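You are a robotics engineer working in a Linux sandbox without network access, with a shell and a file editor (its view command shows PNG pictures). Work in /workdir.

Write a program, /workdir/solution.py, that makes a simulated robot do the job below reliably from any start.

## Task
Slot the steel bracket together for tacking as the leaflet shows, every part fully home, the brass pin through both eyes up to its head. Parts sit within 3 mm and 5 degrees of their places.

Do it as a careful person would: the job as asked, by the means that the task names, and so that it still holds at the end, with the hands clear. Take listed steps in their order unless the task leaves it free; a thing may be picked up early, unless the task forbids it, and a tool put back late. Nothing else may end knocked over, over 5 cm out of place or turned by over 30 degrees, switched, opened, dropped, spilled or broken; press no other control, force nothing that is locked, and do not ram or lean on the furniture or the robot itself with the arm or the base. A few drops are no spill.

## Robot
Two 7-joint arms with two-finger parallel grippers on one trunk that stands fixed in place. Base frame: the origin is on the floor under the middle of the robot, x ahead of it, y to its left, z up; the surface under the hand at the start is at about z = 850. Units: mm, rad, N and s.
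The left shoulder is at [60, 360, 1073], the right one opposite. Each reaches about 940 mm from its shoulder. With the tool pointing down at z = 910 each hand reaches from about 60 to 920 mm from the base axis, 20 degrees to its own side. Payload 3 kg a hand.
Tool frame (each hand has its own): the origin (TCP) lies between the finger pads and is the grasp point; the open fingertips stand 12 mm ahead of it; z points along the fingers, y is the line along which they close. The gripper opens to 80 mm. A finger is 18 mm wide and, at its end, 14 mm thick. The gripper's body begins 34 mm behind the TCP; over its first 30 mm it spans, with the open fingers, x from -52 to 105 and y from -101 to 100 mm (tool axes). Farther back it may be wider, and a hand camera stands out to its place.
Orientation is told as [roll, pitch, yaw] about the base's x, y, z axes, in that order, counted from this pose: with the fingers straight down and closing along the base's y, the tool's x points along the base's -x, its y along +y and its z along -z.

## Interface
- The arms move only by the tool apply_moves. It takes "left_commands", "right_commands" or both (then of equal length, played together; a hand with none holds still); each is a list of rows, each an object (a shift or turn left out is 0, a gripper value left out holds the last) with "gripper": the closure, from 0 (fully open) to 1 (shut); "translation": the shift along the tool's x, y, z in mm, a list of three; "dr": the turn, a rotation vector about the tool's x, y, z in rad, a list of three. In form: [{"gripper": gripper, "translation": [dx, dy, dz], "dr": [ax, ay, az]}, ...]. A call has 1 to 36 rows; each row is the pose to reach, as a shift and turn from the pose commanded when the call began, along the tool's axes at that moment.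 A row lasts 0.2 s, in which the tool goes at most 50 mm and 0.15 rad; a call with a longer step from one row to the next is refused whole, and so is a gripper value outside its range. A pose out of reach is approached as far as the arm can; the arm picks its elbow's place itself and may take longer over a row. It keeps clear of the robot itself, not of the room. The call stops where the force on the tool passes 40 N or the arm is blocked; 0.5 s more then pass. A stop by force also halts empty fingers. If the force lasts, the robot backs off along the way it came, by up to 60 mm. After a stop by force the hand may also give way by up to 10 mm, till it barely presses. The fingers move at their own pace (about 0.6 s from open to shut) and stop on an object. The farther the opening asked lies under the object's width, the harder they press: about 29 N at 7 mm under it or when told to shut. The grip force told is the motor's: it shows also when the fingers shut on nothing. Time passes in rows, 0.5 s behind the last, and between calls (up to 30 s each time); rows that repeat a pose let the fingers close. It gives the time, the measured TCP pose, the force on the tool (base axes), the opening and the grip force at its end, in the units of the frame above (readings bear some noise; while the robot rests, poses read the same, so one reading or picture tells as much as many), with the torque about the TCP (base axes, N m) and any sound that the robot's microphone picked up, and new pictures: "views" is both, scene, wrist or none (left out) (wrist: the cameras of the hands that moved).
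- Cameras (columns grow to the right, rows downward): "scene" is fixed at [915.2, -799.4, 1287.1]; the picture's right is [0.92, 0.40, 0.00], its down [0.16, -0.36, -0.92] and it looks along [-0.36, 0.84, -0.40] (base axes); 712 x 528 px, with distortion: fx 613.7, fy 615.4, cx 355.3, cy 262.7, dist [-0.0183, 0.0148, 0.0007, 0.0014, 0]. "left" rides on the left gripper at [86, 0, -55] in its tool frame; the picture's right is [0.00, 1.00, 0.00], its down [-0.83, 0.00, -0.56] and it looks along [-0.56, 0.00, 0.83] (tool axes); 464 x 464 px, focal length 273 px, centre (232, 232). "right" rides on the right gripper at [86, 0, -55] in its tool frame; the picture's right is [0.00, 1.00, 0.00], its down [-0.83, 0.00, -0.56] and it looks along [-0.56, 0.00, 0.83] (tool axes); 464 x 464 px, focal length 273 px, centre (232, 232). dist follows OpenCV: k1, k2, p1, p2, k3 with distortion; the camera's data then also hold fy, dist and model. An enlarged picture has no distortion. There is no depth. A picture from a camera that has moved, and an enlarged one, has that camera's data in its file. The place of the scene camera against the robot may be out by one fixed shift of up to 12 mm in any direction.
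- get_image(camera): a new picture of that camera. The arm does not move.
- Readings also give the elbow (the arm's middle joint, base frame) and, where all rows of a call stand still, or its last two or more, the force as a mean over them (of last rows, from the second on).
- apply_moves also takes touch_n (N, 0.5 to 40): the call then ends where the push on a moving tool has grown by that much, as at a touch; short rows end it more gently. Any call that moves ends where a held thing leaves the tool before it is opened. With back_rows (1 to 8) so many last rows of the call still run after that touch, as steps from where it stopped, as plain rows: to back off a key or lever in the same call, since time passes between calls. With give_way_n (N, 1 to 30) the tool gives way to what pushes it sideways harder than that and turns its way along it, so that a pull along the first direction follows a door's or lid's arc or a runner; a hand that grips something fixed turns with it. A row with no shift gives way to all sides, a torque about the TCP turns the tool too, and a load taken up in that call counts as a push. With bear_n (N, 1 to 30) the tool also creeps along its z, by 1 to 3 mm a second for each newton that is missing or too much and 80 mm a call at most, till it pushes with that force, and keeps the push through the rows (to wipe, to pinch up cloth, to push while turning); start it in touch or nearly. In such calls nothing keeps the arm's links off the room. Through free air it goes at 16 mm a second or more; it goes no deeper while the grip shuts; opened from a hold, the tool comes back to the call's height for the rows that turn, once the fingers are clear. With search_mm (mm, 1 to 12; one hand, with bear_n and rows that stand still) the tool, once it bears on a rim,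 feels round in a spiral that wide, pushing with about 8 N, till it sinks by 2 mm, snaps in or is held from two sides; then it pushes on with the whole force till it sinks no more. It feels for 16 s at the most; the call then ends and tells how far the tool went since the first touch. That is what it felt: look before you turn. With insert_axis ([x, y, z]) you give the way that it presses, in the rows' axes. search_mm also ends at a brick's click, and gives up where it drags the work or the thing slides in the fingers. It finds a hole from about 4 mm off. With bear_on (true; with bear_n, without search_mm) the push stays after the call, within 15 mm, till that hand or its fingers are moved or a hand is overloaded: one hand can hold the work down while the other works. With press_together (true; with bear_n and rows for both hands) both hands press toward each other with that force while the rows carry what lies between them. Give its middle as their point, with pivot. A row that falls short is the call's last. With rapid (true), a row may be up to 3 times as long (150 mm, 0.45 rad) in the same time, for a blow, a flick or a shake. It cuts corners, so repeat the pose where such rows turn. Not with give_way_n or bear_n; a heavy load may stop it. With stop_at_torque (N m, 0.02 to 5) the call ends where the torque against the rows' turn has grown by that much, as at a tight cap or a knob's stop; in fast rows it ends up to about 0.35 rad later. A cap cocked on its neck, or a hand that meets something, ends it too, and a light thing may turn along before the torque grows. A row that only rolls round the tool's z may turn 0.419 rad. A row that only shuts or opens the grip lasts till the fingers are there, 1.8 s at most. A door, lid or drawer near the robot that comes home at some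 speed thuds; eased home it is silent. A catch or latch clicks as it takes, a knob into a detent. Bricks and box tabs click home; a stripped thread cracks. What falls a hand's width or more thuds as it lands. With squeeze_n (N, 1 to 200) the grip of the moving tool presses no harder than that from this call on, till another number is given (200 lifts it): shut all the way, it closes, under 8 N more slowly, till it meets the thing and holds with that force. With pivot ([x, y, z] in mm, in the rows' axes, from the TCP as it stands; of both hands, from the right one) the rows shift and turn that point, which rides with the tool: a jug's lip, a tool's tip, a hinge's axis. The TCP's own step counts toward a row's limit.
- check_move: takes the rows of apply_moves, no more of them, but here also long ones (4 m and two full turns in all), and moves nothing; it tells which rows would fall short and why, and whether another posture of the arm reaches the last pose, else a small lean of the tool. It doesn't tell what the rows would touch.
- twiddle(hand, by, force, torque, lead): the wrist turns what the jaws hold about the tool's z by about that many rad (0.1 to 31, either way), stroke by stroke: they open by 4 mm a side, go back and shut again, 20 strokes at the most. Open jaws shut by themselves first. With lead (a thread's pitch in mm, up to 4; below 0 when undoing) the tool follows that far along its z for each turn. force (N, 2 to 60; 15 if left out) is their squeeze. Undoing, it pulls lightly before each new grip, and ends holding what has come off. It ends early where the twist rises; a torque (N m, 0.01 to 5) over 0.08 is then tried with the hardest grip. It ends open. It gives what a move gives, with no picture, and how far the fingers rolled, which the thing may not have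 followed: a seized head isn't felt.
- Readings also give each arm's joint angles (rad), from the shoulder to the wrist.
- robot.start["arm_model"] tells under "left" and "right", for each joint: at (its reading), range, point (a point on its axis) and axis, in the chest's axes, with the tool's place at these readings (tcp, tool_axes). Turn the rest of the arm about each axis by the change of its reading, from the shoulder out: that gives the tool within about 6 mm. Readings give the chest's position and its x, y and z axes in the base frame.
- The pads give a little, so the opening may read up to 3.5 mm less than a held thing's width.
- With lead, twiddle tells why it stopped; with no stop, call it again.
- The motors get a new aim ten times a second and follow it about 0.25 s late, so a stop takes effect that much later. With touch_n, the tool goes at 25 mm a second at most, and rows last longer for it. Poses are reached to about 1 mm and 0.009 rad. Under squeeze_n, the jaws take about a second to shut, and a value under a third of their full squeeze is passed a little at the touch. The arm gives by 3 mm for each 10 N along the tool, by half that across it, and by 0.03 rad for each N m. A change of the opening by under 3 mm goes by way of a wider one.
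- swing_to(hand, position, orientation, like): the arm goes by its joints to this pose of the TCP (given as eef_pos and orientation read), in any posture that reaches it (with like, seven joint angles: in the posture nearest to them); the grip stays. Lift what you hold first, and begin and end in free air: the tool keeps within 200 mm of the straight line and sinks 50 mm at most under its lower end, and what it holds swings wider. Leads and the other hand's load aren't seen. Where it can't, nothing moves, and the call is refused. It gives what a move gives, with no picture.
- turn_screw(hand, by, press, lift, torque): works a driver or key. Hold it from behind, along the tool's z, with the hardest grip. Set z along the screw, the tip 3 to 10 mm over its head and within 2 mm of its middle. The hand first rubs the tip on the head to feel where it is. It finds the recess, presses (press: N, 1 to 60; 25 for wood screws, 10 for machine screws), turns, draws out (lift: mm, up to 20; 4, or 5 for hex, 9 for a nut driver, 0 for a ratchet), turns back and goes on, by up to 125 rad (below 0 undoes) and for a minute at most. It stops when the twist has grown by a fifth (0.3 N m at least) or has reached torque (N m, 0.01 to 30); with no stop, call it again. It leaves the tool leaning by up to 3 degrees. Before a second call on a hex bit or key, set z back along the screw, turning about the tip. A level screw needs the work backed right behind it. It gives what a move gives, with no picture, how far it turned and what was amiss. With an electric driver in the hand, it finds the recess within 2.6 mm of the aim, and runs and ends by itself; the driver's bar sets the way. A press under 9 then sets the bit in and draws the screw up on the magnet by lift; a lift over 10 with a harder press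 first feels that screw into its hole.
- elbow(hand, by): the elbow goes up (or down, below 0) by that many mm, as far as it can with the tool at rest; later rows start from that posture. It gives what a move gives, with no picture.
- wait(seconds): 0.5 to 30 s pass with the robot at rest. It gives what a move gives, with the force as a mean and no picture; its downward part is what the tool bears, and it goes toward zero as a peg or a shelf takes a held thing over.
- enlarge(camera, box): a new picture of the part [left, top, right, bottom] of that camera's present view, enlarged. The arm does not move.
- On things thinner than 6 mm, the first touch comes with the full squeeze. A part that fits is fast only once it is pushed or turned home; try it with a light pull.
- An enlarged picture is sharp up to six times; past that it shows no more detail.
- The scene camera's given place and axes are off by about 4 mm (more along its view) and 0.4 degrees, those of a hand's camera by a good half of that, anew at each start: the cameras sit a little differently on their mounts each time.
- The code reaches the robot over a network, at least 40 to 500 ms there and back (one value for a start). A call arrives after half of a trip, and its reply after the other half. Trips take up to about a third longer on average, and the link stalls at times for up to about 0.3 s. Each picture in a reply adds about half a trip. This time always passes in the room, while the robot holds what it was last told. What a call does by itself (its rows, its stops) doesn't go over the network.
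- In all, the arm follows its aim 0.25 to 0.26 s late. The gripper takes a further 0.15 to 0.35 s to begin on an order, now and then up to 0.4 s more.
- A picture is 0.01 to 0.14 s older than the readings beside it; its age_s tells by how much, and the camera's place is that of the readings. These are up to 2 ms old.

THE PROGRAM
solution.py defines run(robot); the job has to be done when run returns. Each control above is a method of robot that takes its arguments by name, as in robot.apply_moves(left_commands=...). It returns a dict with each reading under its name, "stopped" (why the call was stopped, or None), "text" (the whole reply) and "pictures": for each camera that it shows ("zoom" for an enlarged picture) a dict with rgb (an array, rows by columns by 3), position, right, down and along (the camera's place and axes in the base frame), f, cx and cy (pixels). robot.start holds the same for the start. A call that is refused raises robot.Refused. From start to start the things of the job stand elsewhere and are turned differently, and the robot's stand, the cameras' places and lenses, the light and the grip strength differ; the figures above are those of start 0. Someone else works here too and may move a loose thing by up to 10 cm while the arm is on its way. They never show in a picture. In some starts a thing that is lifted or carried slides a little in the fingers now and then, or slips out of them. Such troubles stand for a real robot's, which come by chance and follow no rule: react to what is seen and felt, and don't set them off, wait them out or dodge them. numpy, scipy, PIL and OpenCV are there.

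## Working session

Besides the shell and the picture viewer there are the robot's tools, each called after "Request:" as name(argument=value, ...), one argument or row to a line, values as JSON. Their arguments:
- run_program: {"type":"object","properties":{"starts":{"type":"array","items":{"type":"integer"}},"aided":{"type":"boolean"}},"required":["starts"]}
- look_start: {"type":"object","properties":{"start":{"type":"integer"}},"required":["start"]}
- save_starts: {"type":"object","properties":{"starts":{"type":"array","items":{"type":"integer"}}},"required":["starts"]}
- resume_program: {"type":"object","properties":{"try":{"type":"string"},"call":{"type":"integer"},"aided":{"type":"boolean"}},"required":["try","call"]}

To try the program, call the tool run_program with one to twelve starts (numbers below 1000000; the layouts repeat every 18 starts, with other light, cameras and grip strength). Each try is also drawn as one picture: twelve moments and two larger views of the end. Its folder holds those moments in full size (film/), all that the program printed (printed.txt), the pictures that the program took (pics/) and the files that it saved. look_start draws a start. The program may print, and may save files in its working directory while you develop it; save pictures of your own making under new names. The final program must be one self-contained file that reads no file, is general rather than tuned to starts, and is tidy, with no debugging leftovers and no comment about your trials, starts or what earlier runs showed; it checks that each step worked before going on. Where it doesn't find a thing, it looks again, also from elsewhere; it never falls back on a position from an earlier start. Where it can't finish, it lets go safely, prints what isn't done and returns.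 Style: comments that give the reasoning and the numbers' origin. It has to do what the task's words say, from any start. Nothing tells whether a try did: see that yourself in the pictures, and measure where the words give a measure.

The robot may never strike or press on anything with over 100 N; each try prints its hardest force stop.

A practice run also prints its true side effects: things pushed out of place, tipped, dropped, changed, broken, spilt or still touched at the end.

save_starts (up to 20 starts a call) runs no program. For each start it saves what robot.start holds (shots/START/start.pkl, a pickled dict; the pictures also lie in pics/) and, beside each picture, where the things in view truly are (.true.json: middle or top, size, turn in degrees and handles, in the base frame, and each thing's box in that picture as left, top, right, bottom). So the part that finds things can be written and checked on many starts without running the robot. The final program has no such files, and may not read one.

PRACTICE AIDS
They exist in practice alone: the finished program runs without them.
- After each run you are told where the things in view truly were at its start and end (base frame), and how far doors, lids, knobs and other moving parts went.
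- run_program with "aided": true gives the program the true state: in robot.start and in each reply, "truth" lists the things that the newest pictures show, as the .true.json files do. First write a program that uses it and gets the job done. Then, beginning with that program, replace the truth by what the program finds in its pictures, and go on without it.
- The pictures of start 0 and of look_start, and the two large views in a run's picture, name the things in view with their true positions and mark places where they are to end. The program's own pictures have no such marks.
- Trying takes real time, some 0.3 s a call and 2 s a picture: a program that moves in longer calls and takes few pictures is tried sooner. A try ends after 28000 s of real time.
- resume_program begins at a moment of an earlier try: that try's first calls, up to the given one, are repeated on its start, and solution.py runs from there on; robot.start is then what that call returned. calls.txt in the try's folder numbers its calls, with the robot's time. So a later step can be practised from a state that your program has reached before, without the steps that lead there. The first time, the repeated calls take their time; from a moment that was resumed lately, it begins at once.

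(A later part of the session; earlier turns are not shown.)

Request:
run_program(
  starts=[126,127,128,129,130,131,132,133,134,135,136,137],
  aided=true,
)

```text
start 126: the program ran to its end; ended at 1641 s after 450 calls; force stops 0; side effects: none; picture: runs/026_start126/film.png
truly, at the start (base frame, mm): slotted foot plate middle [643.0, -218.0, 854.0], turned 9.0 degrees; long web middle [436.0, 16.0, 894.0], turned -45.0 degrees; toe gusset middle [524.0, -74.0, 888.0], turned -45.0 degrees; eye lug middle [588.0, -10.0, 888.0], turned -45.0 degrees; bolt boss middle [662.0, -201.0, 869.0], turned -106.0 degrees; long web middle [468.0, 48.0, 894.0], turned -45.0 degrees; toe gusset middle [556.0, -42.0, 888.0], turned -45.0 degrees; eye lug middle [620.0, 22.0, 888.0], turned -45.0 degrees; bolt boss middle [588.0, -161.0, 869.0], turned -64.0 degrees; cross rib middle [500.0, 79.0, 887.0], turned -45.0 degrees; cross rib middle [532.0, 111.0, 887.0], turned -45.0 degrees; cross rib middle [564.0, 142.0, 887.0], turned -45.0 degrees; slotted deck middle [614.0, 191.0, 876.0], turned -45.0 degrees; brass lining pin middle [726.0, 138.0, 872.0], turned 45.0 degrees; plate rack board middle [571.0, 86.0, 862.0], turned -45.0 degrees; clamp screw middle [866.0, -336.0, 948.0], turned to -240.0 degrees (shut -1440.0, open 1440.0)
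truly, at the end (base frame, mm): slotted foot plate middle [503.0, -236.0, 854.0], turned -27.0 degrees; long web middle [494.0, -252.0, 883.0], turned -27.0 degrees; toe gusset middle [589.0, 117.0, 882.0], turned 133.0 degrees; eye lug middle [588.0, -10.0, 888.0], turned -45.0 degrees; bolt boss middle [659.0, -100.0, 861.0], turned -105.0 degrees; long web middle [511.0, -220.0, 883.0], turned -27.0 degrees; toe gusset middle [556.0, -42.0, 888.0], turned -45.0 degrees; eye lug middle [620.0, 22.0, 888.0], turned -45.0 degrees; bolt boss middle [591.0, -109.0, 861.0], turned -66.0 degrees; cross rib middle [463.0, -216.0, 883.0], turned -117.0 degrees; cross rib middle [541.0, -257.0, 883.0], turned -117.0 degrees; cross rib middle [503.0, -236.0, 883.0], turned -117.0 degrees; slotted deck middle [614.0, 191.0, 876.0], turned -45.0 degrees; brass lining pin middle [725.0, 138.0, 872.0], turned 42.0 degrees
truly, parts that move: clamp screw turns from -1440 (shut) to 1440 (open) degrees: -240 at the start, -240 to -240 on the way, -240 at the end; clamp pad slides from -7 (shut) to 7 (open) mm: -1.2 at the start, -1.2 to -1.2 on the way, -1.2 at the end
Stopped: real time. Not done: gusset, gusset, boss, boss, deck, lug, lug, pin.
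['[31] DROPPED web [435.2 16.3 987.7] [0.000 0.000 28.3] stopp', '[39] INJECT web rack -3.4', '[39] DROPPED web [464.1 44.8 993.6] [0.000 0.000 0.000] None', '[61] INJECT unwound left [583.8 242.6 1179.6] [0.093 -0.079 ', '[68] DROPPED rib [530.8 110.5 975.1] [0.000 0.000 0.000] Non', '[76] INJECT unwound right [606.3 -271.8 1179.6] [0.031 -0.03', '[83] INJECT rib rack 2.3'] setbacks 7
real 3097 cpu 661

start 127: the program ran to its end; ended at 1120 s after 395 calls; force stops 0; side effects: none; picture: runs/026_start127/film.png
truly, at the start (base frame, mm): slotted foot plate middle [752.0, -189.0, 854.0], turned -141.0 degrees; long web middle [470.0, -39.0, 894.0], turned -45.0 degrees; toe gusset middle [559.0, -128.0, 888.0], turned -45.0 degrees; eye lug middle [622.0, -64.0, 888.0], turned -45.0 degrees; bolt boss middle [696.0, -93.0, 861.0], turned 76.0 degrees; long web middle [502.0, -7.0, 894.0], turned -45.0 degrees; toe gusset middle [591.0, -96.0, 888.0], turned -45.0 degrees; eye lug middle [654.0, -32.0, 888.0], turned -45.0 degrees; bolt boss middle [793.0, -64.0, 861.0], turned 19.0 degrees; cross rib middle [534.0, 25.0, 887.0], turned -45.0 degrees; cross rib middle [566.0, 57.0, 887.0], turned -45.0 degrees; cross rib middle [597.0, 89.0, 887.0], turned -45.0 degrees; slotted deck middle [647.0, 138.0, 876.0], turned -45.0 degrees; brass lining pin middle [759.0, 85.0, 872.0], turned 45.0 degrees; plate rack board middle [605.0, 32.0, 862.0], turned -45.0 degrees; bracket leaflet middle [940.0, 120.0, 983.0], turned -45.0 degrees
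truly, at the end (base frame, mm): slotted foot plate middle [464.0, -236.0, 854.0], turned -142.0 degrees; long web middle [453.0, -222.0, 883.0], turned 38.0 degrees; toe gusset middle [517.0, -195.0, 876.0], turned 38.0 degrees; eye lug middle [452.0, -246.0, 934.0], turned -52.0 degrees; bolt boss middle [429.0, -317.0, 861.0], turned 56.0 degrees; long web middle [475.0, -250.0, 883.0], turned 38.0 degrees; toe gusset middle [411.0, -277.0, 876.0], turned -142.0 degrees; eye lug middle [477.0, -226.0, 934.0], turned -52.0 degrees; bolt boss middle [499.0, -155.0, 861.0], turned 40.0 degrees; cross rib middle [464.0, -236.0, 883.0], turned -52.0 degrees; cross rib middle [498.0, -209.0, 883.0], turned -52.0 degrees; cross rib middle [429.0, -263.0, 883.0], turned -52.0 degrees; slotted deck middle [464.0, -236.0, 912.0], turned -142.0 degrees; brass lining pin middle [460.0, -240.0, 940.0], turned 127.0 degrees
truly, parts that move: clamp screw turns from -1440 (shut) to 1440 (open) degrees: -240 at the start, -240 to -240 on the way, -240 at the end; clamp pad slides from -7 (shut) to 7 (open) mm: -1.2 at the start, -1.2 to -1.2 on the way, -1.2 at the end; clamp arm slides from -20 (shut) to 60 (open) mm: 0.5 at the start, 0.5 to 0.6 on the way, 0.6 at the end
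The bracket is together, ready for tacking.
['[31] SETBACK the right arm did not get there (stopped in row', '[45] INJECT unwound right [539.6 -243.5 1179.1] [0.1 -0.2 0.', '[64] INJECT unwound left [539.9 155.5 1179.8] [0.3 -0.1 0.06', '[99] INJECT deck rack 2.5', '[99] DROPPED deck [659.0 130.0 947.5] [0.000 0.000 0.000] No', '[132] INJECT pin rack -4.1', '[132] DROPPED pin [548.7 2.5 994.3] [0.000 0.000 0.000] None'] setbacks 3
real 1966 cpu 257

start 128: the program ran to its end; ended at 1953 s after 606 calls; force stops 0; side effects: none; picture: runs/026_start128/film.png
truly, at the start (base frame, mm): slotted foot plate middle [727.0, -230.0, 854.0], turned 89.0 degrees; long web middle [505.0, -4.0, 894.0], turned -45.0 degrees; toe gusset middle [594.0, -93.0, 888.0], turned -45.0 degrees; eye lug middle [657.0, -28.0, 888.0], turned -45.0 degrees; bolt boss middle [687.0, -106.0, 861.0], turned 23.0 degrees; long web middle [537.0, 28.0, 894.0], turned -45.0 degrees; toe gusset middle [626.0, -61.0, 888.0], turned -45.0 degrees; eye lug middle [689.0, 3.0, 888.0], turned -45.0 degrees; bolt boss middle [732.0, -182.0, 869.0], turned -35.0 degrees; cross rib middle [569.0, 60.0, 887.0], turned -45.0 degrees; cross rib middle [601.0, 92.0, 887.0], turned -45.0 degrees; cross rib middle [633.0, 124.0, 887.0], turned -45.0 degrees; slotted deck middle [682.0, 173.0, 876.0], turned -45.0 degrees; brass lining pin middle [794.0, 120.0, 872.0], turned 45.0 degrees; plate rack board middle [640.0, 67.0, 862.0], turned -45.0 degrees; clamp screw middle [937.0, -336.0, 948.0], turned to -240.0 degrees (shut -1440.0, open 1440.0)
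truly, at the end (base frame, mm): slotted foot plate middle [493.0, -232.0, 854.0], turned 117.0 degrees; long web middle [477.0, -240.0, 883.0], turned -63.0 degrees; toe gusset middle [524.0, -292.0, 876.0], turned -63.0 degrees; eye lug middle [486.0, -217.0, 934.0], turned 27.0 degrees; bolt boss middle [421.0, -181.0, 861.0], turned 25.0 degrees; long web middle [510.0, -224.0, 883.0], turned -63.0 degrees; toe gusset middle [463.0, -172.0, 876.0], turned 117.0 degrees; eye lug middle [501.0, -246.0, 934.0], turned -153.0 degrees; bolt boss middle [566.0, -283.0, 861.0], turned -47.0 degrees; cross rib middle [494.0, -232.0, 883.0], turned 27.0 degrees; cross rib middle [513.0, -271.0, 883.0], turned 27.0 degrees; cross rib middle [474.0, -192.0, 883.0], turned 27.0 degrees; slotted deck middle [494.0, -232.0, 912.0], turned -63.0 degrees; brass lining pin middle [657.0, 190.0, 871.0], turned -49.0 degrees
truly, parts that move: clamp screw turns from -1440 (shut) to 1440 (open) degrees: -240 at the start, -240 to -240 on the way, -240 at the end; clamp pad slides from -7 (shut) to 7 (open) mm: -1.2 at the start, -1.2 to -1.2 on the way, -1.2 at the end; teaching monitor turns from -8 (shut) to 3 (open) degrees: 0 at the start, 0 to 0 on the way, 0 at the end; screen lift column slides from -50 (shut) to 150 (open) mm: -0 at the start, -0 to -0 on the way, -0 at the end
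Stopped: real time. Not done: pin.
['[39] INJECT unwound right [582.0 -370.5 1179.6] [0.000 -0.1 ', '[46] INJECT rib rack 5.3', '[46] DROPPED rib [572.2 65.8 972.4] [0.000 0.000 0.000] None', '[115] INJECT lug rack 5.4', '[115] DROPPED lug [695.2 6.9 1022.5] [0.000 0.000 0.000] Non', '[138] INJECT pin rack -3.8', '[138] DROPPED pin [649.0 102.7 993.7] [0.000 0.000 0.000] No'] setbacks 3
real 3017 cpu 456

start 129: the program ran to its end; ended at 1533 s after 435 calls; force stops 0; side effects: none; picture: runs/026_start129/film.png
truly, at the start (base frame, mm): slotted foot plate middle [613.0, -326.0, 854.0], turned -132.0 degrees; long web middle [391.0, -118.0, 894.0], turned -44.0 degrees; toe gusset middle [482.0, -206.0, 888.0], turned -44.0 degrees; eye lug middle [544.0, -140.0, 888.0], turned -44.0 degrees; bolt boss middle [683.0, -264.0, 869.0], turned -160.0 degrees; long web middle [423.0, -86.0, 894.0], turned -44.0 degrees; toe gusset middle [513.0, -173.0, 888.0], turned -44.0 degrees; eye lug middle [575.0, -108.0, 888.0], turned -44.0 degrees; bolt boss middle [708.0, -115.0, 861.0], turned -64.0 degrees; cross rib middle [454.0, -53.0, 887.0], turned -44.0 degrees; cross rib middle [485.0, -21.0, 887.0], turned -44.0 degrees; cross rib middle [517.0, 11.0, 887.0], turned -44.0 degrees; slotted deck middle [565.0, 62.0, 876.0], turned -44.0 degrees; brass lining pin middle [678.0, 11.0, 872.0], turned 46.0 degrees; plate rack board middle [525.0, -45.0, 862.0], turned -44.0 degrees; bracket leaflet middle [870.0, 49.0, 983.0], turned -45.0 degrees
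truly, at the end (base frame, mm): slotted foot plate middle [606.0, -329.0, 854.0], turned -133.0 degrees; long web middle [619.0, -341.0, 883.0], turned -133.0 degrees; toe gusset middle [560.0, -378.0, 876.0], turned -133.0 degrees; eye lug middle [543.0, -140.0, 888.0], turned -44.0 degrees; bolt boss middle [583.0, -414.0, 861.0], turned -154.0 degrees; long web middle [593.0, -316.0, 883.0], turned -133.0 degrees; toe gusset middle [652.0, -280.0, 876.0], turned 47.0 degrees; eye lug middle [572.0, -102.0, 888.0], turned -44.0 degrees; bolt boss middle [629.0, -243.0, 861.0], turned -95.0 degrees; cross rib middle [606.0, -329.0, 883.0], turned -43.0 degrees; cross rib middle [576.0, -361.0, 883.0], turned -43.0 degrees; cross rib middle [636.0, -296.0, 883.0], turned 137.0 degrees; slotted deck middle [702.0, -112.0, 854.0], turned -134.0 degrees; brass lining pin middle [678.0, 11.0, 872.0], turned -5.0 degrees
truly, parts that move: clamp screw turns from -1440 (shut) to 1440 (open) degrees: -240 at the start, -240 to -240 on the way, -240 at the end; clamp pad slides from -7 (shut) to 7 (open) mm: -1.2 at the start, -1.2 to -1.2 on the way, -1.2 at the end; clamp arm slides from -20 (shut) to 60 (open) mm: 0.5 at the start, 0.5 to 0.5 on the way, 0.5 at the end
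Stopped: real time. Not done: deck, lug, lug, pin.
['[30] INJECT rib rack 4.7', '[30] DROPPED rib [512.3 7.9 973.1] [0.000 0.000 0.000] None', '[38] INJECT unwound right [473.6 -404.3 1179.3] [-0.087 -0.4', '[76] INJECT gusset rack 5.0', '[76] DROPPED gusset [520.2 -174.4 966.8] [0.000 0.000 0.000]', '[86] SETBACK the right arm did not get there (stopped in row', '[95] SETBACK the right arm did not get there (stopped in row'] setbacks 6
real 3030 cpu 610

start 130: the program ran to its end; ended at 1180 s after 427 calls; force stops 0; side effects: none; picture: runs/026_start130/film.png
truly, at the start (base frame, mm): slotted foot plate middle [775.0, -192.0, 854.0], turned 59.0 degrees; long web middle [541.0, 32.0, 894.0], turned -45.0 degrees; toe gusset middle [630.0, -57.0, 888.0], turned -45.0 degrees; eye lug middle [693.0, 7.0, 888.0], turned -45.0 degrees; bolt boss middle [850.0, -4.0, 861.0], turned 153.0 degrees; long web middle [573.0, 64.0, 894.0], turned -45.0 degrees; toe gusset middle [662.0, -25.0, 888.0], turned -45.0 degrees; eye lug middle [725.0, 39.0, 888.0], turned -45.0 degrees; bolt boss middle [684.0, -114.0, 861.0], turned 102.0 degrees; cross rib middle [605.0, 96.0, 887.0], turned -45.0 degrees; cross rib middle [636.0, 127.0, 887.0], turned -45.0 degrees; cross rib middle [668.0, 159.0, 887.0], turned -45.0 degrees; slotted deck middle [718.0, 209.0, 876.0], turned -45.0 degrees; brass lining pin middle [830.0, 156.0, 872.0], turned 45.0 degrees; plate rack board middle [675.0, 103.0, 862.0], turned -45.0 degrees; clamp screw middle [972.0, -300.0, 948.0], turned to -240.0 degrees (shut -1440.0, open 1440.0)
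truly, at the end (base frame, mm): slotted foot plate middle [482.0, -153.0, 854.0], turned 49.0 degrees; toe gusset middle [438.0, -203.0, 876.0], turned -131.0 degrees; eye lug middle [471.0, -164.0, 934.0], turned -41.0 degrees; bolt boss middle [501.0, -67.0, 861.0], turned 36.0 degrees; long web middle [495.0, -164.0, 883.0], turned -131.0 degrees; toe gusset middle [525.0, -102.0, 876.0], turned 49.0 degrees; eye lug middle [492.0, -140.0, 934.0], turned -41.0 degrees; bolt boss middle [462.0, -240.0, 861.0], turned 94.0 degrees; cross rib middle [482.0, -152.0, 883.0], turned -41.0 degrees; cross rib middle [510.0, -119.0, 883.0], turned -41.0 degrees; cross rib middle [453.0, -186.0, 883.0], turned -41.0 degrees; slotted deck middle [482.0, -152.0, 912.0], turned -131.0 degrees; brass lining pin middle [478.0, -157.0, 940.0], turned 139.0 degrees
truly, parts that move: clamp screw turns from -1440 (shut) to 1440 (open) degrees: -240 at the start, -240 to -240 on the way, -240 at the end; clamp pad slides from -7 (shut) to 7 (open) mm: -1.2 at the start, -1.2 to -1.2 on the way, -1.2 at the end; clamp arm slides from -20 (shut) to 60 (open) mm: 0.6 at the start, 0.6 to 0.6 on the way, 0.6 at the end
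The bracket is together, ready for tacking.
['[28] INJECT web carry 0.87', '[28] DROPPED web [505.5 -135.4 982.7] [0.000 0.000 0.000] No', '[46] INJECT unwound right [599.4 -311.9 1179.9] [-0.077 -0.0', '[65] INJECT unwound left [601.7 253.5 1180.4] [-0.014 -0.031', '[79] INJECT gusset rack -3.6', '[79] DROPPED gusset [669.8 -26.7 966.9] [0.000 0.000 0.000] ', '[116] INJECT deck rack 4.3'] setbacks 3
real 2133 cpu 331

start 131: the program ran to its end; ended at 1374 s after 394 calls; force stops 0; side effects: none; picture: runs/026_start131/film.png
truly, at the start (base frame, mm): slotted foot plate middle [773.0, -119.0, 854.0], turned 123.0 degrees; long web middle [482.0, 13.0, 894.0], turned -45.0 degrees; toe gusset middle [570.0, -76.0, 888.0], turned -45.0 degrees; eye lug middle [633.0, -12.0, 888.0], turned -45.0 degrees; bolt boss middle [713.0, -63.0, 869.0], turned 6.0 degrees; long web middle [513.0, 45.0, 894.0], turned -45.0 degrees; toe gusset middle [602.0, -45.0, 888.0], turned -45.0 degrees; eye lug middle [665.0, 20.0, 888.0], turned -45.0 degrees; bolt boss middle [851.0, 28.0, 861.0], turned 146.0 degrees; cross rib middle [545.0, 76.0, 887.0], turned -45.0 degrees; cross rib middle [577.0, 108.0, 887.0], turned -45.0 degrees; cross rib middle [609.0, 140.0, 887.0], turned -45.0 degrees; slotted deck middle [659.0, 189.0, 876.0], turned -45.0 degrees; brass lining pin middle [771.0, 136.0, 872.0], turned 45.0 degrees; plate rack board middle [616.0, 83.0, 862.0], turned -45.0 degrees; clamp screw middle [902.0, -300.0, 948.0], turned to -240.0 degrees (shut -1440.0, open 1440.0)
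truly, at the end (base frame, mm): slotted foot plate middle [487.0, -225.0, 854.0], turned 123.0 degrees; long web middle [472.0, -235.0, 883.0], turned -57.0 degrees; toe gusset middle [523.0, -281.0, 876.0], turned -57.0 degrees; eye lug middle [621.0, -23.0, 888.0], turned -46.0 degrees; bolt boss middle [558.0, -59.0, 873.0], turned -92.0 degrees; long web middle [502.0, -215.0, 883.0], turned -57.0 degrees; toe gusset middle [512.0, -16.0, 874.0], turned -128.0 degrees; eye lug middle [652.0, 7.0, 888.0], turned -46.0 degrees; bolt boss middle [851.0, 28.0, 861.0], turned 146.0 degrees; cross rib middle [463.0, -188.0, 883.0], turned 33.0 degrees; cross rib middle [511.0, -262.0, 883.0], turned 33.0 degrees; cross rib middle [487.0, -225.0, 883.0], turned 33.0 degrees; slotted deck middle [652.0, 179.0, 876.0], turned -47.0 degrees; brass lining pin middle [760.0, 123.0, 872.0], turned 43.0 degrees
truly, parts that move: clamp screw turns from -1440 (shut) to 1440 (open) degrees: -240 at the start, -240 to -240 on the way, -240 at the end; clamp pad slides from -7 (shut) to 7 (open) mm: -1.2 at the start, -1.2 to -1.2 on the way, -1.2 at the end; clamp arm slides from -20 (shut) to 60 (open) mm: 0.5 at the start, 0.5 to 0.5 on the way, 0.5 at the end
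Stopped: no hand gets at a fallen gusset. Not done: gusset, boss, boss, deck, lug, lug, pin.
['[13] DROPPED boss [429.7 -68.6 969.0] [-73.3 -1.5 0.020] sto', '[43] INJECT unwound right [536.5 -266.5 1178.9] [0.1 -0.2 0.', '[57] INJECT rib rack 4.4', '[57] DROPPED rib [612.1 141.3 974.8] [0.000 0.000 0.000] Non', '[85] SETBACK the gusset does not go home', '[92] INJECT gusset carry 0.24', '[92] DROPPED gusset [552.3 -36.9 971.2] [0.000 0.000 0.000] '] setbacks 17
real 2756 cpu 550

start 132: the program ran to its end; ended at 1746 s after 568 calls; force stops 0; side effects: none; picture: runs/026_start132/film.png
truly, at the start (base frame, mm): slotted foot plate middle [792.0, -188.0, 854.0], turned -38.0 degrees; long web middle [505.0, 14.0, 894.0], turned -47.0 degrees; toe gusset middle [591.0, -78.0, 888.0], turned -47.0 degrees; eye lug middle [656.0, -16.0, 888.0], turned -47.0 degrees; bolt boss middle [768.0, -195.0, 869.0], turned 67.0 degrees; long web middle [538.0, 45.0, 894.0], turned -47.0 degrees; toe gusset middle [624.0, -47.0, 888.0], turned -47.0 degrees; eye lug middle [689.0, 15.0, 888.0], turned -47.0 degrees; bolt boss middle [728.0, -76.0, 861.0], turned 59.0 degrees; cross rib middle [571.0, 76.0, 887.0], turned -47.0 degrees; cross rib middle [604.0, 106.0, 887.0], turned -47.0 degrees; cross rib middle [637.0, 137.0, 887.0], turned -47.0 degrees; slotted deck middle [688.0, 185.0, 876.0], turned -47.0 degrees; brass lining pin middle [798.0, 129.0, 872.0], turned 43.0 degrees; plate rack board middle [642.0, 80.0, 862.0], turned -47.0 degrees; bracket leaflet middle [976.0, 156.0, 983.0], turned -45.0 degrees
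truly, at the end (base frame, mm): slotted foot plate middle [485.0, -168.0, 854.0], turned -51.0 degrees; long web middle [471.0, -179.0, 883.0], turned -51.0 degrees; toe gusset middle [443.0, -116.0, 876.0], turned 129.0 degrees; eye lug middle [495.0, -180.0, 934.0], turned -141.0 degrees; bolt boss middle [403.0, -134.0, 861.0], turned 59.0 degrees; long web middle [499.0, -157.0, 883.0], turned -51.0 degrees; toe gusset middle [527.0, -220.0, 876.0], turned -51.0 degrees; eye lug middle [474.0, -156.0, 934.0], turned 39.0 degrees; bolt boss middle [567.0, -202.0, 861.0], turned -8.0 degrees; cross rib middle [457.0, -134.0, 883.0], turned 39.0 degrees; cross rib middle [485.0, -168.0, 883.0], turned 39.0 degrees; cross rib middle [513.0, -202.0, 883.0], turned 39.0 degrees; slotted deck middle [485.0, -168.0, 912.0], turned -51.0 degrees; brass lining pin middle [488.0, -172.0, 940.0], turned -141.0 degrees
truly, parts that move: clamp screw turns from -1440 (shut) to 1440 (open) degrees: -240 at the start, -240 to -240 on the way, -240 at the end; clamp pad slides from -7 (shut) to 7 (open) mm: -1.2 at the start, -1.2 to -1.2 on the way, -1.2 at the end; clamp arm slides from -20 (shut) to 60 (open) mm: 0.5 at the start, 0.5 to 0.5 on the way, 0.5 at the end
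The bracket is together, ready for tacking.
['[47] INJECT unwound right [489.1 -269.5 1178.8] [0.098 -0.4 ', '[66] DROPPED rib [637.0 136.8 975.5] [0.000 0.000 0.000] sto', '[74] INJECT unwound left [594.3 239.0 1180.0] [0.1 -0.049 0.', '[81] INJECT gusset carry 0.53', '[81] DROPPED gusset [559.1 -157.3 964.3] [0.000 0.000 0.000]', '[106] SETBACK the right arm did not get there (stopped in ro', '[142] INJECT lug carry 0.57'] setbacks 5
real 2885 cpu 463

start 133: the program ran to its end; ended at 1651 s after 502 calls; force stops 0; side effects: none; picture: runs/026_start133/film.png
truly, at the start (base frame, mm): slotted foot plate middle [751.0, -70.0, 854.0], turned 47.0 degrees; long web middle [452.0, 29.0, 894.0], turned -47.0 degrees; toe gusset middle [538.0, -63.0, 888.0], turned -47.0 degrees; eye lug middle [603.0, -1.0, 888.0], turned -47.0 degrees; bolt boss middle [748.0, -9.0, 869.0], turned 74.0 degrees; long web middle [484.0, 60.0, 894.0], turned -47.0 degrees; toe gusset middle [571.0, -32.0, 888.0], turned -47.0 degrees; eye lug middle [636.0, 30.0, 888.0], turned -47.0 degrees; bolt boss middle [601.0, -110.0, 861.0], turned -94.0 degrees; cross rib middle [517.0, 91.0, 887.0], turned -47.0 degrees; cross rib middle [550.0, 121.0, 887.0], turned -47.0 degrees; cross rib middle [583.0, 152.0, 887.0], turned -47.0 degrees; slotted deck middle [634.0, 200.0, 876.0], turned -47.0 degrees; brass lining pin middle [744.0, 144.0, 872.0], turned 43.0 degrees; plate rack board middle [588.0, 95.0, 862.0], turned -47.0 degrees
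truly, at the end (base frame, mm): slotted foot plate middle [489.0, -230.0, 854.0], turned 13.0 degrees; long web middle [485.0, -212.0, 883.0], turned 13.0 degrees; toe gusset middle [555.0, -215.0, 876.0], turned 13.0 degrees; eye lug middle [505.0, -226.0, 934.0], turned -77.0 degrees; bolt boss middle [556.0, -171.0, 861.0], turned 70.0 degrees; long web middle [494.0, -247.0, 883.0], turned 13.0 degrees; toe gusset middle [424.0, -245.0, 876.0], turned -167.0 degrees; eye lug middle [474.0, -233.0, 934.0], turned -77.0 degrees; bolt boss middle [423.0, -289.0, 861.0], turned -47.0 degrees; cross rib middle [532.0, -220.0, 883.0], turned -77.0 degrees; cross rib middle [489.0, -230.0, 883.0], turned -77.0 degrees; cross rib middle [447.0, -239.0, 883.0], turned -77.0 degrees; slotted deck middle [490.0, -230.0, 912.0], turned 13.0 degrees; brass lining pin middle [484.0, -231.0, 940.0], turned -72.0 degrees
truly, parts that move: clamp screw turns from -1440 (shut) to 1440 (open) degrees: -240 at the start, -240 to -240 on the way, -240 at the end; clamp pad slides from -7 (shut) to 7 (open) mm: -1.2 at the start, -1.2 to -1.2 on the way, -1.2 at the end; clamp arm slides from -20 (shut) to 60 (open) mm: 0.5 at the start, 0.5 to 0.5 on the way, 0.5 at the end
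The bracket is together, ready for tacking.
['[46] INJECT unwound right [498.7 -243.0 1179.2] [0.1 -0.3 0.', '[60] INJECT unwound left [506.8 252.8 1179.9] [0.096 -0.3 0.', '[95] DROPPED deck [563.5 -53.3 961.7] [-24.3 -72.4 4.4] stop', '[106] INJECT deck rack -5.6', '[106] DROPPED deck [623.9 106.4 948.2] [0.000 0.000 0.000] N', '[162] SETBACK the pin does not go home', '[169] INJECT pin rack -4.8'] setbacks 6
real 2917 cpu 458

start 134: the program ran to its end; ended at 1010 s after 252 calls; force stops 0; side effects: none; picture: runs/026_start134/film.png
truly, at the start (base frame, mm): slotted foot plate middle [607.0, -323.0, 854.0], turned -124.0 degrees; long web middle [400.0, -110.0, 894.0], turned -45.0 degrees; toe gusset middle [489.0, -199.0, 888.0], turned -45.0 degrees; eye lug middle [552.0, -134.0, 888.0], turned -45.0 degrees; bolt boss middle [587.0, -254.0, 869.0], turned 47.0 degrees; long web middle [431.0, -78.0, 894.0], turned -45.0 degrees; toe gusset middle [520.0, -167.0, 888.0], turned -45.0 degrees; eye lug middle [583.0, -103.0, 888.0], turned -45.0 degrees; bolt boss middle [680.0, -133.0, 861.0], turned -130.0 degrees; cross rib middle [463.0, -46.0, 887.0], turned -45.0 degrees; cross rib middle [495.0, -14.0, 887.0], turned -45.0 degrees; cross rib middle [527.0, 18.0, 887.0], turned -45.0 degrees; slotted deck middle [576.0, 67.0, 876.0], turned -45.0 degrees; brass lining pin middle [688.0, 14.0, 872.0], turned 45.0 degrees; bracket leaflet middle [870.0, 49.0, 983.0], turned -45.0 degrees; plate rack board middle [534.0, -39.0, 862.0], turned -45.0 degrees
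truly, at the end (base frame, mm): slotted foot plate middle [607.0, -323.0, 854.0], turned -124.0 degrees; long web middle [592.0, -313.0, 883.0], turned -124.0 degrees; toe gusset middle [487.0, -200.0, 888.0], turned -45.0 degrees; eye lug middle [552.0, -134.0, 888.0], turned -45.0 degrees; bolt boss middle [501.0, -279.0, 861.0], turned 46.0 degrees; long web middle [622.0, -333.0, 883.0], turned -124.0 degrees; toe gusset middle [520.0, -167.0, 888.0], turned -45.0 degrees; eye lug middle [583.0, -103.0, 888.0], turned -45.0 degrees; bolt boss middle [680.0, -133.0, 861.0], turned -130.0 degrees; cross rib middle [537.0, -221.0, 876.0], turned -36.0 degrees; cross rib middle [583.0, -359.0, 883.0], turned -34.0 degrees; cross rib middle [527.0, 18.0, 887.0], turned -45.0 degrees; slotted deck middle [576.0, 67.0, 876.0], turned -45.0 degrees; brass lining pin middle [688.0, 14.0, 872.0], turned 45.0 degrees
truly, parts that move: clamp screw turns from -1440 (shut) to 1440 (open) degrees: -240 at the start, -240 to -240 on the way, -240 at the end; clamp pad slides from -7 (shut) to 7 (open) mm: -1.2 at the start, -1.2 to -1.2 on the way, -1.2 at the end
Stopped: no hand gets at a fallen rib. Not done: rib, rib, gusset, gusset, boss, boss, deck, lug, lug, pin.
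['[30] INJECT unwound right [474.8 -444.7 1178.7] [-0.2 -0.4 0', '[37] INJECT rib carry 0.54', '[37] DROPPED rib [539.2 -196.8 973.8] [0.000 0.000 0.000] No', '[47] SETBACK no hand gets at a fallen rib', '[51] SETBACK no hand gets at a fallen rib', '[55] SETBACK no hand gets at a fallen rib', '[59] SETBACK no hand gets at a fallen rib'] setbacks 15
real 2178 cpu 434

start 135: the program ran to its end; ended at 866 s after 262 calls; force stops 0; side effects: none; picture: runs/026_start135/film.png
truly, at the start (base frame, mm): slotted foot plate middle [800.0, -143.0, 854.0], turned -9.0 degrees; long web middle [449.0, -46.0, 894.0], turned -44.0 degrees; toe gusset middle [540.0, -133.0, 888.0], turned -44.0 degrees; eye lug middle [602.0, -68.0, 888.0], turned -44.0 degrees; bolt boss middle [744.0, -233.0, 862.0], turned -7.0 degrees; long web middle [481.0, -13.0, 894.0], turned -44.0 degrees; toe gusset middle [571.0, -101.0, 888.0], turned -44.0 degrees; eye lug middle [633.0, -35.0, 888.0], turned -44.0 degrees; bolt boss middle [816.0, -89.0, 869.0], turned 86.0 degrees; cross rib middle [512.0, 19.0, 887.0], turned -44.0 degrees; cross rib middle [543.0, 51.0, 887.0], turned -44.0 degrees; cross rib middle [575.0, 84.0, 887.0], turned -44.0 degrees; slotted deck middle [623.0, 134.0, 876.0], turned -44.0 degrees; brass lining pin middle [736.0, 83.0, 872.0], turned 46.0 degrees; plate rack board middle [583.0, 27.0, 862.0], turned -44.0 degrees; bracket leaflet middle [942.0, 77.0, 983.0], turned -44.0 degrees
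truly, at the end (base frame, mm): slotted foot plate middle [642.0, -333.0, 854.0], turned -15.0 degrees; long web middle [449.0, -46.0, 894.0], turned -44.0 degrees; toe gusset middle [540.0, -133.0, 888.0], turned -44.0 degrees; eye lug middle [602.0, -68.0, 888.0], turned -44.0 degrees; bolt boss middle [481.0, -461.0, 862.0], turned -123.0 degrees; long web middle [481.0, -13.0, 894.0], turned -44.0 degrees; toe gusset middle [571.0, -101.0, 888.0], turned -44.0 degrees; eye lug middle [633.0, -35.0, 888.0], turned -44.0 degrees; bolt boss middle [419.0, -98.0, 861.0], turned 131.0 degrees; cross rib middle [512.0, 19.0, 887.0], turned -44.0 degrees; cross rib middle [543.0, 51.0, 887.0], turned -44.0 degrees; cross rib middle [575.0, 84.0, 887.0], turned -44.0 degrees; slotted deck middle [623.0, 134.0, 876.0], turned -44.0 degrees; brass lining pin middle [736.0, 83.0, 872.0], turned 46.0 degrees
truly, parts that move: clamp screw turns from -1440 (shut) to 1440 (open) degrees: -240 at the start, -240 to -240 on the way, -240 at the end; clamp pad slides from -7 (shut) to 7 (open) mm: -1.2 at the start, -1.2 to -1.2 on the way, -1.2 at the end; clamp arm slides from -20 (shut) to 60 (open) mm: 0.5 at the start, 0.5 to 0.5 on the way, 0.5 at the end
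Stopped: a boss is not to be seen. Not done: web, web, rib, rib, rib, gusset, gusset, boss, boss, deck, lug, lug, pin.
['[56] survey: a boss is not to be seen', '[84] survey: a boss is not to be seen', '[112] survey: a boss is not to be seen'] setbacks 1
real 1390 cpu 244

start 136: the program ran to its end; ended at 1681 s after 538 calls; force stops 0; side effects: none; picture: runs/026_start136/film.png
truly, at the start (base frame, mm): slotted foot plate middle [804.0, -104.0, 854.0], turned 138.0 degrees; long web middle [422.0, -81.0, 894.0], turned -43.0 degrees; toe gusset middle [515.0, -166.0, 888.0], turned -43.0 degrees; eye lug middle [575.0, -100.0, 888.0], turned -43.0 degrees; bolt boss middle [775.0, -35.0, 869.0], turned 157.0 degrees; long web middle [453.0, -48.0, 894.0], turned -43.0 degrees; toe gusset middle [545.0, -133.0, 888.0], turned -43.0 degrees; eye lug middle [606.0, -67.0, 888.0], turned -43.0 degrees; bolt boss middle [658.0, 175.0, 861.0], turned -148.0 degrees; cross rib middle [483.0, -15.0, 887.0], turned -43.0 degrees; cross rib middle [514.0, 18.0, 887.0], turned -43.0 degrees; cross rib middle [545.0, 51.0, 887.0], turned -43.0 degrees; slotted deck middle [592.0, 102.0, 876.0], turned -43.0 degrees; brass lining pin middle [706.0, 54.0, 872.0], turned 47.0 degrees; plate rack board middle [554.0, -5.0, 862.0], turned -43.0 degrees; bracket leaflet middle [905.0, 85.0, 983.0], turned -45.0 degrees
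truly, at the end (base frame, mm): slotted foot plate middle [705.0, -216.0, 854.0], turned 138.0 degrees; long web middle [718.0, -203.0, 883.0], turned -42.0 degrees; toe gusset middle [656.0, -171.0, 876.0], turned 138.0 degrees; eye lug middle [693.0, -205.0, 934.0], turned -132.0 degrees; bolt boss middle [620.0, -195.0, 861.0], turned -179.0 degrees; long web middle [693.0, -229.0, 883.0], turned -42.0 degrees; toe gusset middle [755.0, -261.0, 876.0], turned -42.0 degrees; eye lug middle [717.0, -227.0, 934.0], turned 48.0 degrees; bolt boss middle [791.0, -237.0, 861.0], turned -40.0 degrees; cross rib middle [706.0, -216.0, 883.0], turned -132.0 degrees; cross rib middle [673.0, -187.0, 883.0], turned -132.0 degrees; cross rib middle [738.0, -246.0, 883.0], turned -132.0 degrees; slotted deck middle [705.0, -216.0, 912.0], turned -42.0 degrees; brass lining pin middle [631.0, 92.0, 877.0], turned 85.0 degrees
truly, parts that move: clamp screw turns from -1440 (shut) to 1440 (open) degrees: -240 at the start, -240 to -240 on the way, -240 at the end; clamp pad slides from -7 (shut) to 7 (open) mm: -1.2 at the start, -1.2 to -1.2 on the way, -1.2 at the end; clamp arm slides from -20 (shut) to 60 (open) mm: 0.5 at the start, 0.5 to 0.5 on the way, 0.5 at the end
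Stopped: real time. Not done: pin.
['[20] DROPPED web [694.4 -230.1 925.7] [0.000 0.000 -14.6] st', '[35] INJECT unwound right [551.6 -237.7 1179.2] [0.1 -0.2 0.', '[49] DROPPED rib [514.9 18.4 974.1] [0.000 0.000 0.000] stop', '[100] INJECT lug rack 5.3', '[100] DROPPED lug [602.1 -71.7 977.6] [0.000 0.000 0.000] No', '[132] INJECT pin carry 0.22', '[132] DROPPED pin [669.8 52.4 999.0] [0.000 0.000 0.000] Non'] setbacks 8
real 3024 cpu 565

start 137: the program ran to its end; ended at 1711 s after 467 calls; force stops 0; side effects: none; picture: runs/026_start137/film.png
truly, at the start (base frame, mm): slotted foot plate middle [846.0, -83.0, 854.0], turned 79.0 degrees; long web middle [541.0, 32.0, 894.0], turned -45.0 degrees; toe gusset middle [630.0, -57.0, 888.0], turned -45.0 degrees; eye lug middle [693.0, 7.0, 888.0], turned -45.0 degrees; bolt boss middle [827.0, -217.0, 861.0], turned 169.0 degrees; long web middle [573.0, 64.0, 894.0], turned -45.0 degrees; toe gusset middle [662.0, -25.0, 888.0], turned -45.0 degrees; eye lug middle [725.0, 39.0, 888.0], turned -45.0 degrees; bolt boss middle [849.0, -100.0, 869.0], turned -148.0 degrees; cross rib middle [605.0, 96.0, 887.0], turned -45.0 degrees; cross rib middle [636.0, 127.0, 887.0], turned -45.0 degrees; cross rib middle [668.0, 159.0, 887.0], turned -45.0 degrees; slotted deck middle [718.0, 209.0, 876.0], turned -45.0 degrees; brass lining pin middle [830.0, 156.0, 872.0], turned 45.0 degrees; plate rack board middle [675.0, 103.0, 862.0], turned -45.0 degrees; clamp screw middle [972.0, -300.0, 948.0], turned to -240.0 degrees (shut -1440.0, open 1440.0)
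truly, at the end (base frame, mm): slotted foot plate middle [511.0, -178.0, 854.0], turned 52.0 degrees; long web middle [525.0, -189.0, 883.0], turned -129.0 degrees; toe gusset middle [553.0, -126.0, 876.0], turned 52.0 degrees; eye lug middle [693.0, 7.0, 888.0], turned -45.0 degrees; bolt boss middle [496.0, -265.0, 861.0], turned -126.0 degrees; long web middle [497.0, -167.0, 883.0], turned -129.0 degrees; toe gusset middle [470.0, -230.0, 876.0], turned -128.0 degrees; eye lug middle [725.0, 39.0, 888.0], turned -45.0 degrees; bolt boss middle [527.0, -90.0, 861.0], turned -95.0 degrees; cross rib middle [484.0, -212.0, 883.0], turned -38.0 degrees; cross rib middle [512.0, -178.0, 883.0], turned -38.0 degrees; cross rib middle [539.0, -144.0, 883.0], turned -38.0 degrees; slotted deck middle [582.0, -46.0, 872.0], turned -97.0 degrees; brass lining pin middle [829.0, 156.0, 872.0], turned -119.0 degrees
truly, parts that move: clamp screw turns from -1440 (shut) to 1440 (open) degrees: -240 at the start, -240 to -240 on the way, -240 at the end; clamp pad slides from -7 (shut) to 7 (open) mm: -1.2 at the start, -1.2 to -1.2 on the way, -1.2 at the end; clamp arm slides from -20 (shut) to 60 (open) mm: 0.5 at the start, 0.5 to 0.6 on the way, 0.6 at the end
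Stopped: real time. Not done: deck, lug, lug, pin.
['[52] INJECT unwound right [638.4 -190.8 1179.9] [0.2 0.1 0.1', '[71] INJECT unwound left [476.2 193.3 1180.1] [0.4 -0.4 0.02', '[78] INJECT gusset carry 0.41', '[78] DROPPED gusset [563.5 -130.1 967.0] [0.000 0.000 0.000]', '[104] INJECT gusset rack -4.1', '[104] DROPPED gusset [621.8 -52.0 964.5] [0.000 0.000 0.000]', '[138] INJECT deck carry 0.65'] setbacks 8
real 3028 cpu 534
```

```bash
cd /workdir/runs; cut -c1-150 026_start135/notes.txt | head -75
```

```text
[3] rack [579.6 26.8] -0.76 0.44
[3] leaflet [224.1 190.3 -11.4 -0.000 -0.000 0.002] 0.69
[3] plate [798.3 -142.0] 0.77
[8]   own [-2.7 -2.7 0.4 0.001 -0.001 0.009] 0.72
[8]   own [0.6 -0.3 -0.7 0.006 0.006 0.006] 0.68
[8]   own [0.7 0.8 0.3 -0.002 0.002 0.008] 0.72
[8]   own [-2.3 4.4 0.1 -0.003 0.001 0.009] 0.74
[8]   own [-5.9 2.2 0.5 0.003 0.006 0.011] 0.75
[8] mount right 5 [-1.2 2.2 1.8 -0.001 -0.004 0.010]
[8] sight rack [3.8 3.0 -0.2 -0.000 0.000 -0.010] 0.41 exposure 3.14
[10] stray [740.0 -238.0] 2 boss [744.7 -231.3 861.1] [-0.093 -1.0 0.035] 0.48
[12] stray [816.0 -90.0] 2 boss [816.9 -89.5 865.4] [-0.021 0.004 1.0] 0.56
[12] park lying right 9.11 [570.0 -430.0 850.0] 24
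[13] sight boss [-0.001 0.5 -0.3 -0.008 -0.000 0.000] 0.48 exposure 0.20
[13] gripped boss 22.60 [0.7 0.4 0.8 0.003 -0.004 0.002] [-0.060 -0.1 -0.070]
[14]    TRUE in tool frame [-0.3 0.8 0.092] tilt 92
[14] load boss [0.079 -0.2 -0.1 0.001 -0.000 0.000] 0.34
[14] set down boss [-0.2 2.3 0.5 -0.002 0.002 0.003]
[15] sight boss [0.000 2.8 1.3 -0.029 0.000 -0.000] 0.39 exposure 0.20
[15] park right 7.07 [420.0 -100.0 850.0] 0.19
[16] sight boss [-0.062 0.4 -0.001 0.000 0.000 -0.000] 0.58 exposure 0.17
[16] gripped boss 23.40 [0.6 0.5 0.8 -0.002 -0.005 -0.002] [0.2 0.1 0.030]
[17] load boss [0.097 0.2 0.2 0.002 0.000 0.000] 0.53
[17] set down boss [0.7 0.3 0.3 0.004 0.006 -0.002]
[18] sight boss [-0.7 0.7 0.001 0.000 -0.000 -0.000] 0.56 exposure 0.18
[18] hook right [78.+42.j 18.+98.j  1. +0.j] [0.000 0.5 3.1 0.085]
[19] sight plate [-0.3 0.9 0.3 -0.000 -0.000 -0.000] 0.78 exposure 0.56
[19] hooked 6.37 [-4.6 -0.2 8.4]
[19] towed 8.07 [2.6 9.1 14.0] None
[20] sight plate [-6.7 26.2 0.2 -0.000 -0.000 -0.3] 0.80 exposure 0.56
[20] hook right [78.+42.j 98.+19.j  1. +0.j] [-1.0 0.5 3.1 -0.085]
[21] sight plate [-0.4 -0.2 0.5 -0.000 -0.000 -0.004] 0.59 exposure 0.46
[21] hooked 4.68 [-3.7 -1.6 9.2]
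[21] towed 3.88 [7.2 1.5 14.1] None
[22] sight plate [-3.2 2.8 -0.8 -0.000 -0.000 -0.070] 0.56 exposure 0.48
[22] hook right [-0.-65.j 22.+87.j  0. +0.j] [0.000 0.3 3.1 0.000]
[23] sight plate [1.0 -0.5 0.3 0.000 -0.000 0.010] 0.70 exposure 0.77
[23] hooked 0.04 [-0.4 -0.2 0.1]
[23] towed -1.46 [1.4 6.5 4.8] None
[24] sight plate [-11.1 0.5 1.0 0.000 -0.000 0.001] 0.67 exposure 0.79
[24] park right 22.79 [500.0 -420.0 850.0] 0.44
[25] sight boss [-0.001 0.5 -0.6 0.011 0.000 -0.000] 0.42 exposure 0.19
[25] gripped boss 0.00 [0.6 -0.2 -0.9 -0.003 0.001 0.005] [0.040 0.1 0.050]
[25] SETBACK the boss is not where it was
[29] rack [583.6 25.8] -0.77 0.44
[29] plate [641.9 -333.8] 0.75
[29] sight rack [0.2 0.4 -0.087 -0.000 0.000 0.001] 0.43 exposure 3.15
[32] examined boss 3 [556.7 -422.7 872.5] [-0.9 -0.5 -0.070] 0.11
[32]   or fallen [563.4 -425.7 862.1] [-1.0 0.005 0.004] 0.13
[32]    TRUTH False err [83.9 31.8 0.001] h12 t90 mine t90
[34] stray [480.0 -456.0] 2 boss [482.0 -463.8 861.6] [-0.7 0.7 -0.020] 0.31
[36] stray [528.0 -450.0] 2 boss [533.8 -454.5 861.4] [0.011 -1.0 -0.018] 0.18
[38] stray [594.0 -516.0] 2 boss [602.8 -533.6 864.0] [-0.9 0.4 -0.010] 0.19
[40] stray [464.0 -384.0] 2 boss [466.4 -387.3 860.5] [-1.0 0.031 0.000] 0.18
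[42] stray [662.0 -454.0] 2 boss [667.0 -464.8 860.7] [0.003 1.0 -0.014] 0.20
[44] stray [554.0 -350.0] 2 boss [543.4 -352.8 869.2] [-0.9 0.4 -0.028] 0.22
[46] stray [496.0 -472.0] 2 boss [482.9 -461.7 862.4] [0.020 0.034 -1.0] 0.24
[48] stray [544.0 -370.0] 2 boss [542.5 -363.1 860.2] [-0.4 -0.9 -0.022] 0.26
[50] stray [528.0 -318.0] 2 boss [519.0 -320.4 869.0] [0.9 0.4 -0.016] 0.21
[52] stray [496.0 -326.0] 2 boss [496.0 -333.7 862.0] [-0.002 0.013 -1.0] 0.19
[54] stray [398.0 -318.0] 2 boss [389.1 -320.7 860.6] [-0.005 1.0 -0.001] 0.19
[56] stray [466.0 -438.0] 2 boss [458.9 -447.1 861.4] [0.9 -0.4 -0.044] 0.20
[56] survey: a boss is not to be seen
[60] rack [581.4 25.3] -0.77 0.66
[60] plate [641.9 -334.2] 0.73
[60] sight rack [1.5 1.9 0.6 0.000 0.000 -0.005] 0.43 exposure 3.60
[62] stray [480.0 -456.0] 2 boss [481.8 -463.9 861.6] [-0.7 0.7 0.014] 0.31
[64] stray [528.0 -452.0] 2 boss [527.6 -464.1 863.9] [0.020 1.0 -0.012] 0.18
[66] stray [526.0 -404.0] 2 boss [535.3 -391.3 863.9] [1.0 0.005 0.001] 0.13
[68] stray [502.0 -356.0] 2 boss [512.9 -360.1 861.3] [0.4 0.9 -0.010] 0.18
[70] stray [592.0 -520.0] 2 boss [601.0 -533.4 860.8] [-0.4 0.9 -0.002] 0.21
[72] stray [528.0 -322.0] 2 boss [528.3 -323.7 870.7] [0.9 -0.4 0.013] 0.25
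[74] stray [662.0 -456.0] 2 boss [677.3 -456.5 862.2] [-1.0 -0.026 -0.063] 0.22
[76] stray [462.0 -386.0] 2 boss [458.1 -395.1 860.7] [0.012 1.0 -0.002] 0.19
[78] stray [554.0 -354.0] 2 boss [551.8 -366.7 869.7] [-0.4 0.9 0.012] 0.22
```

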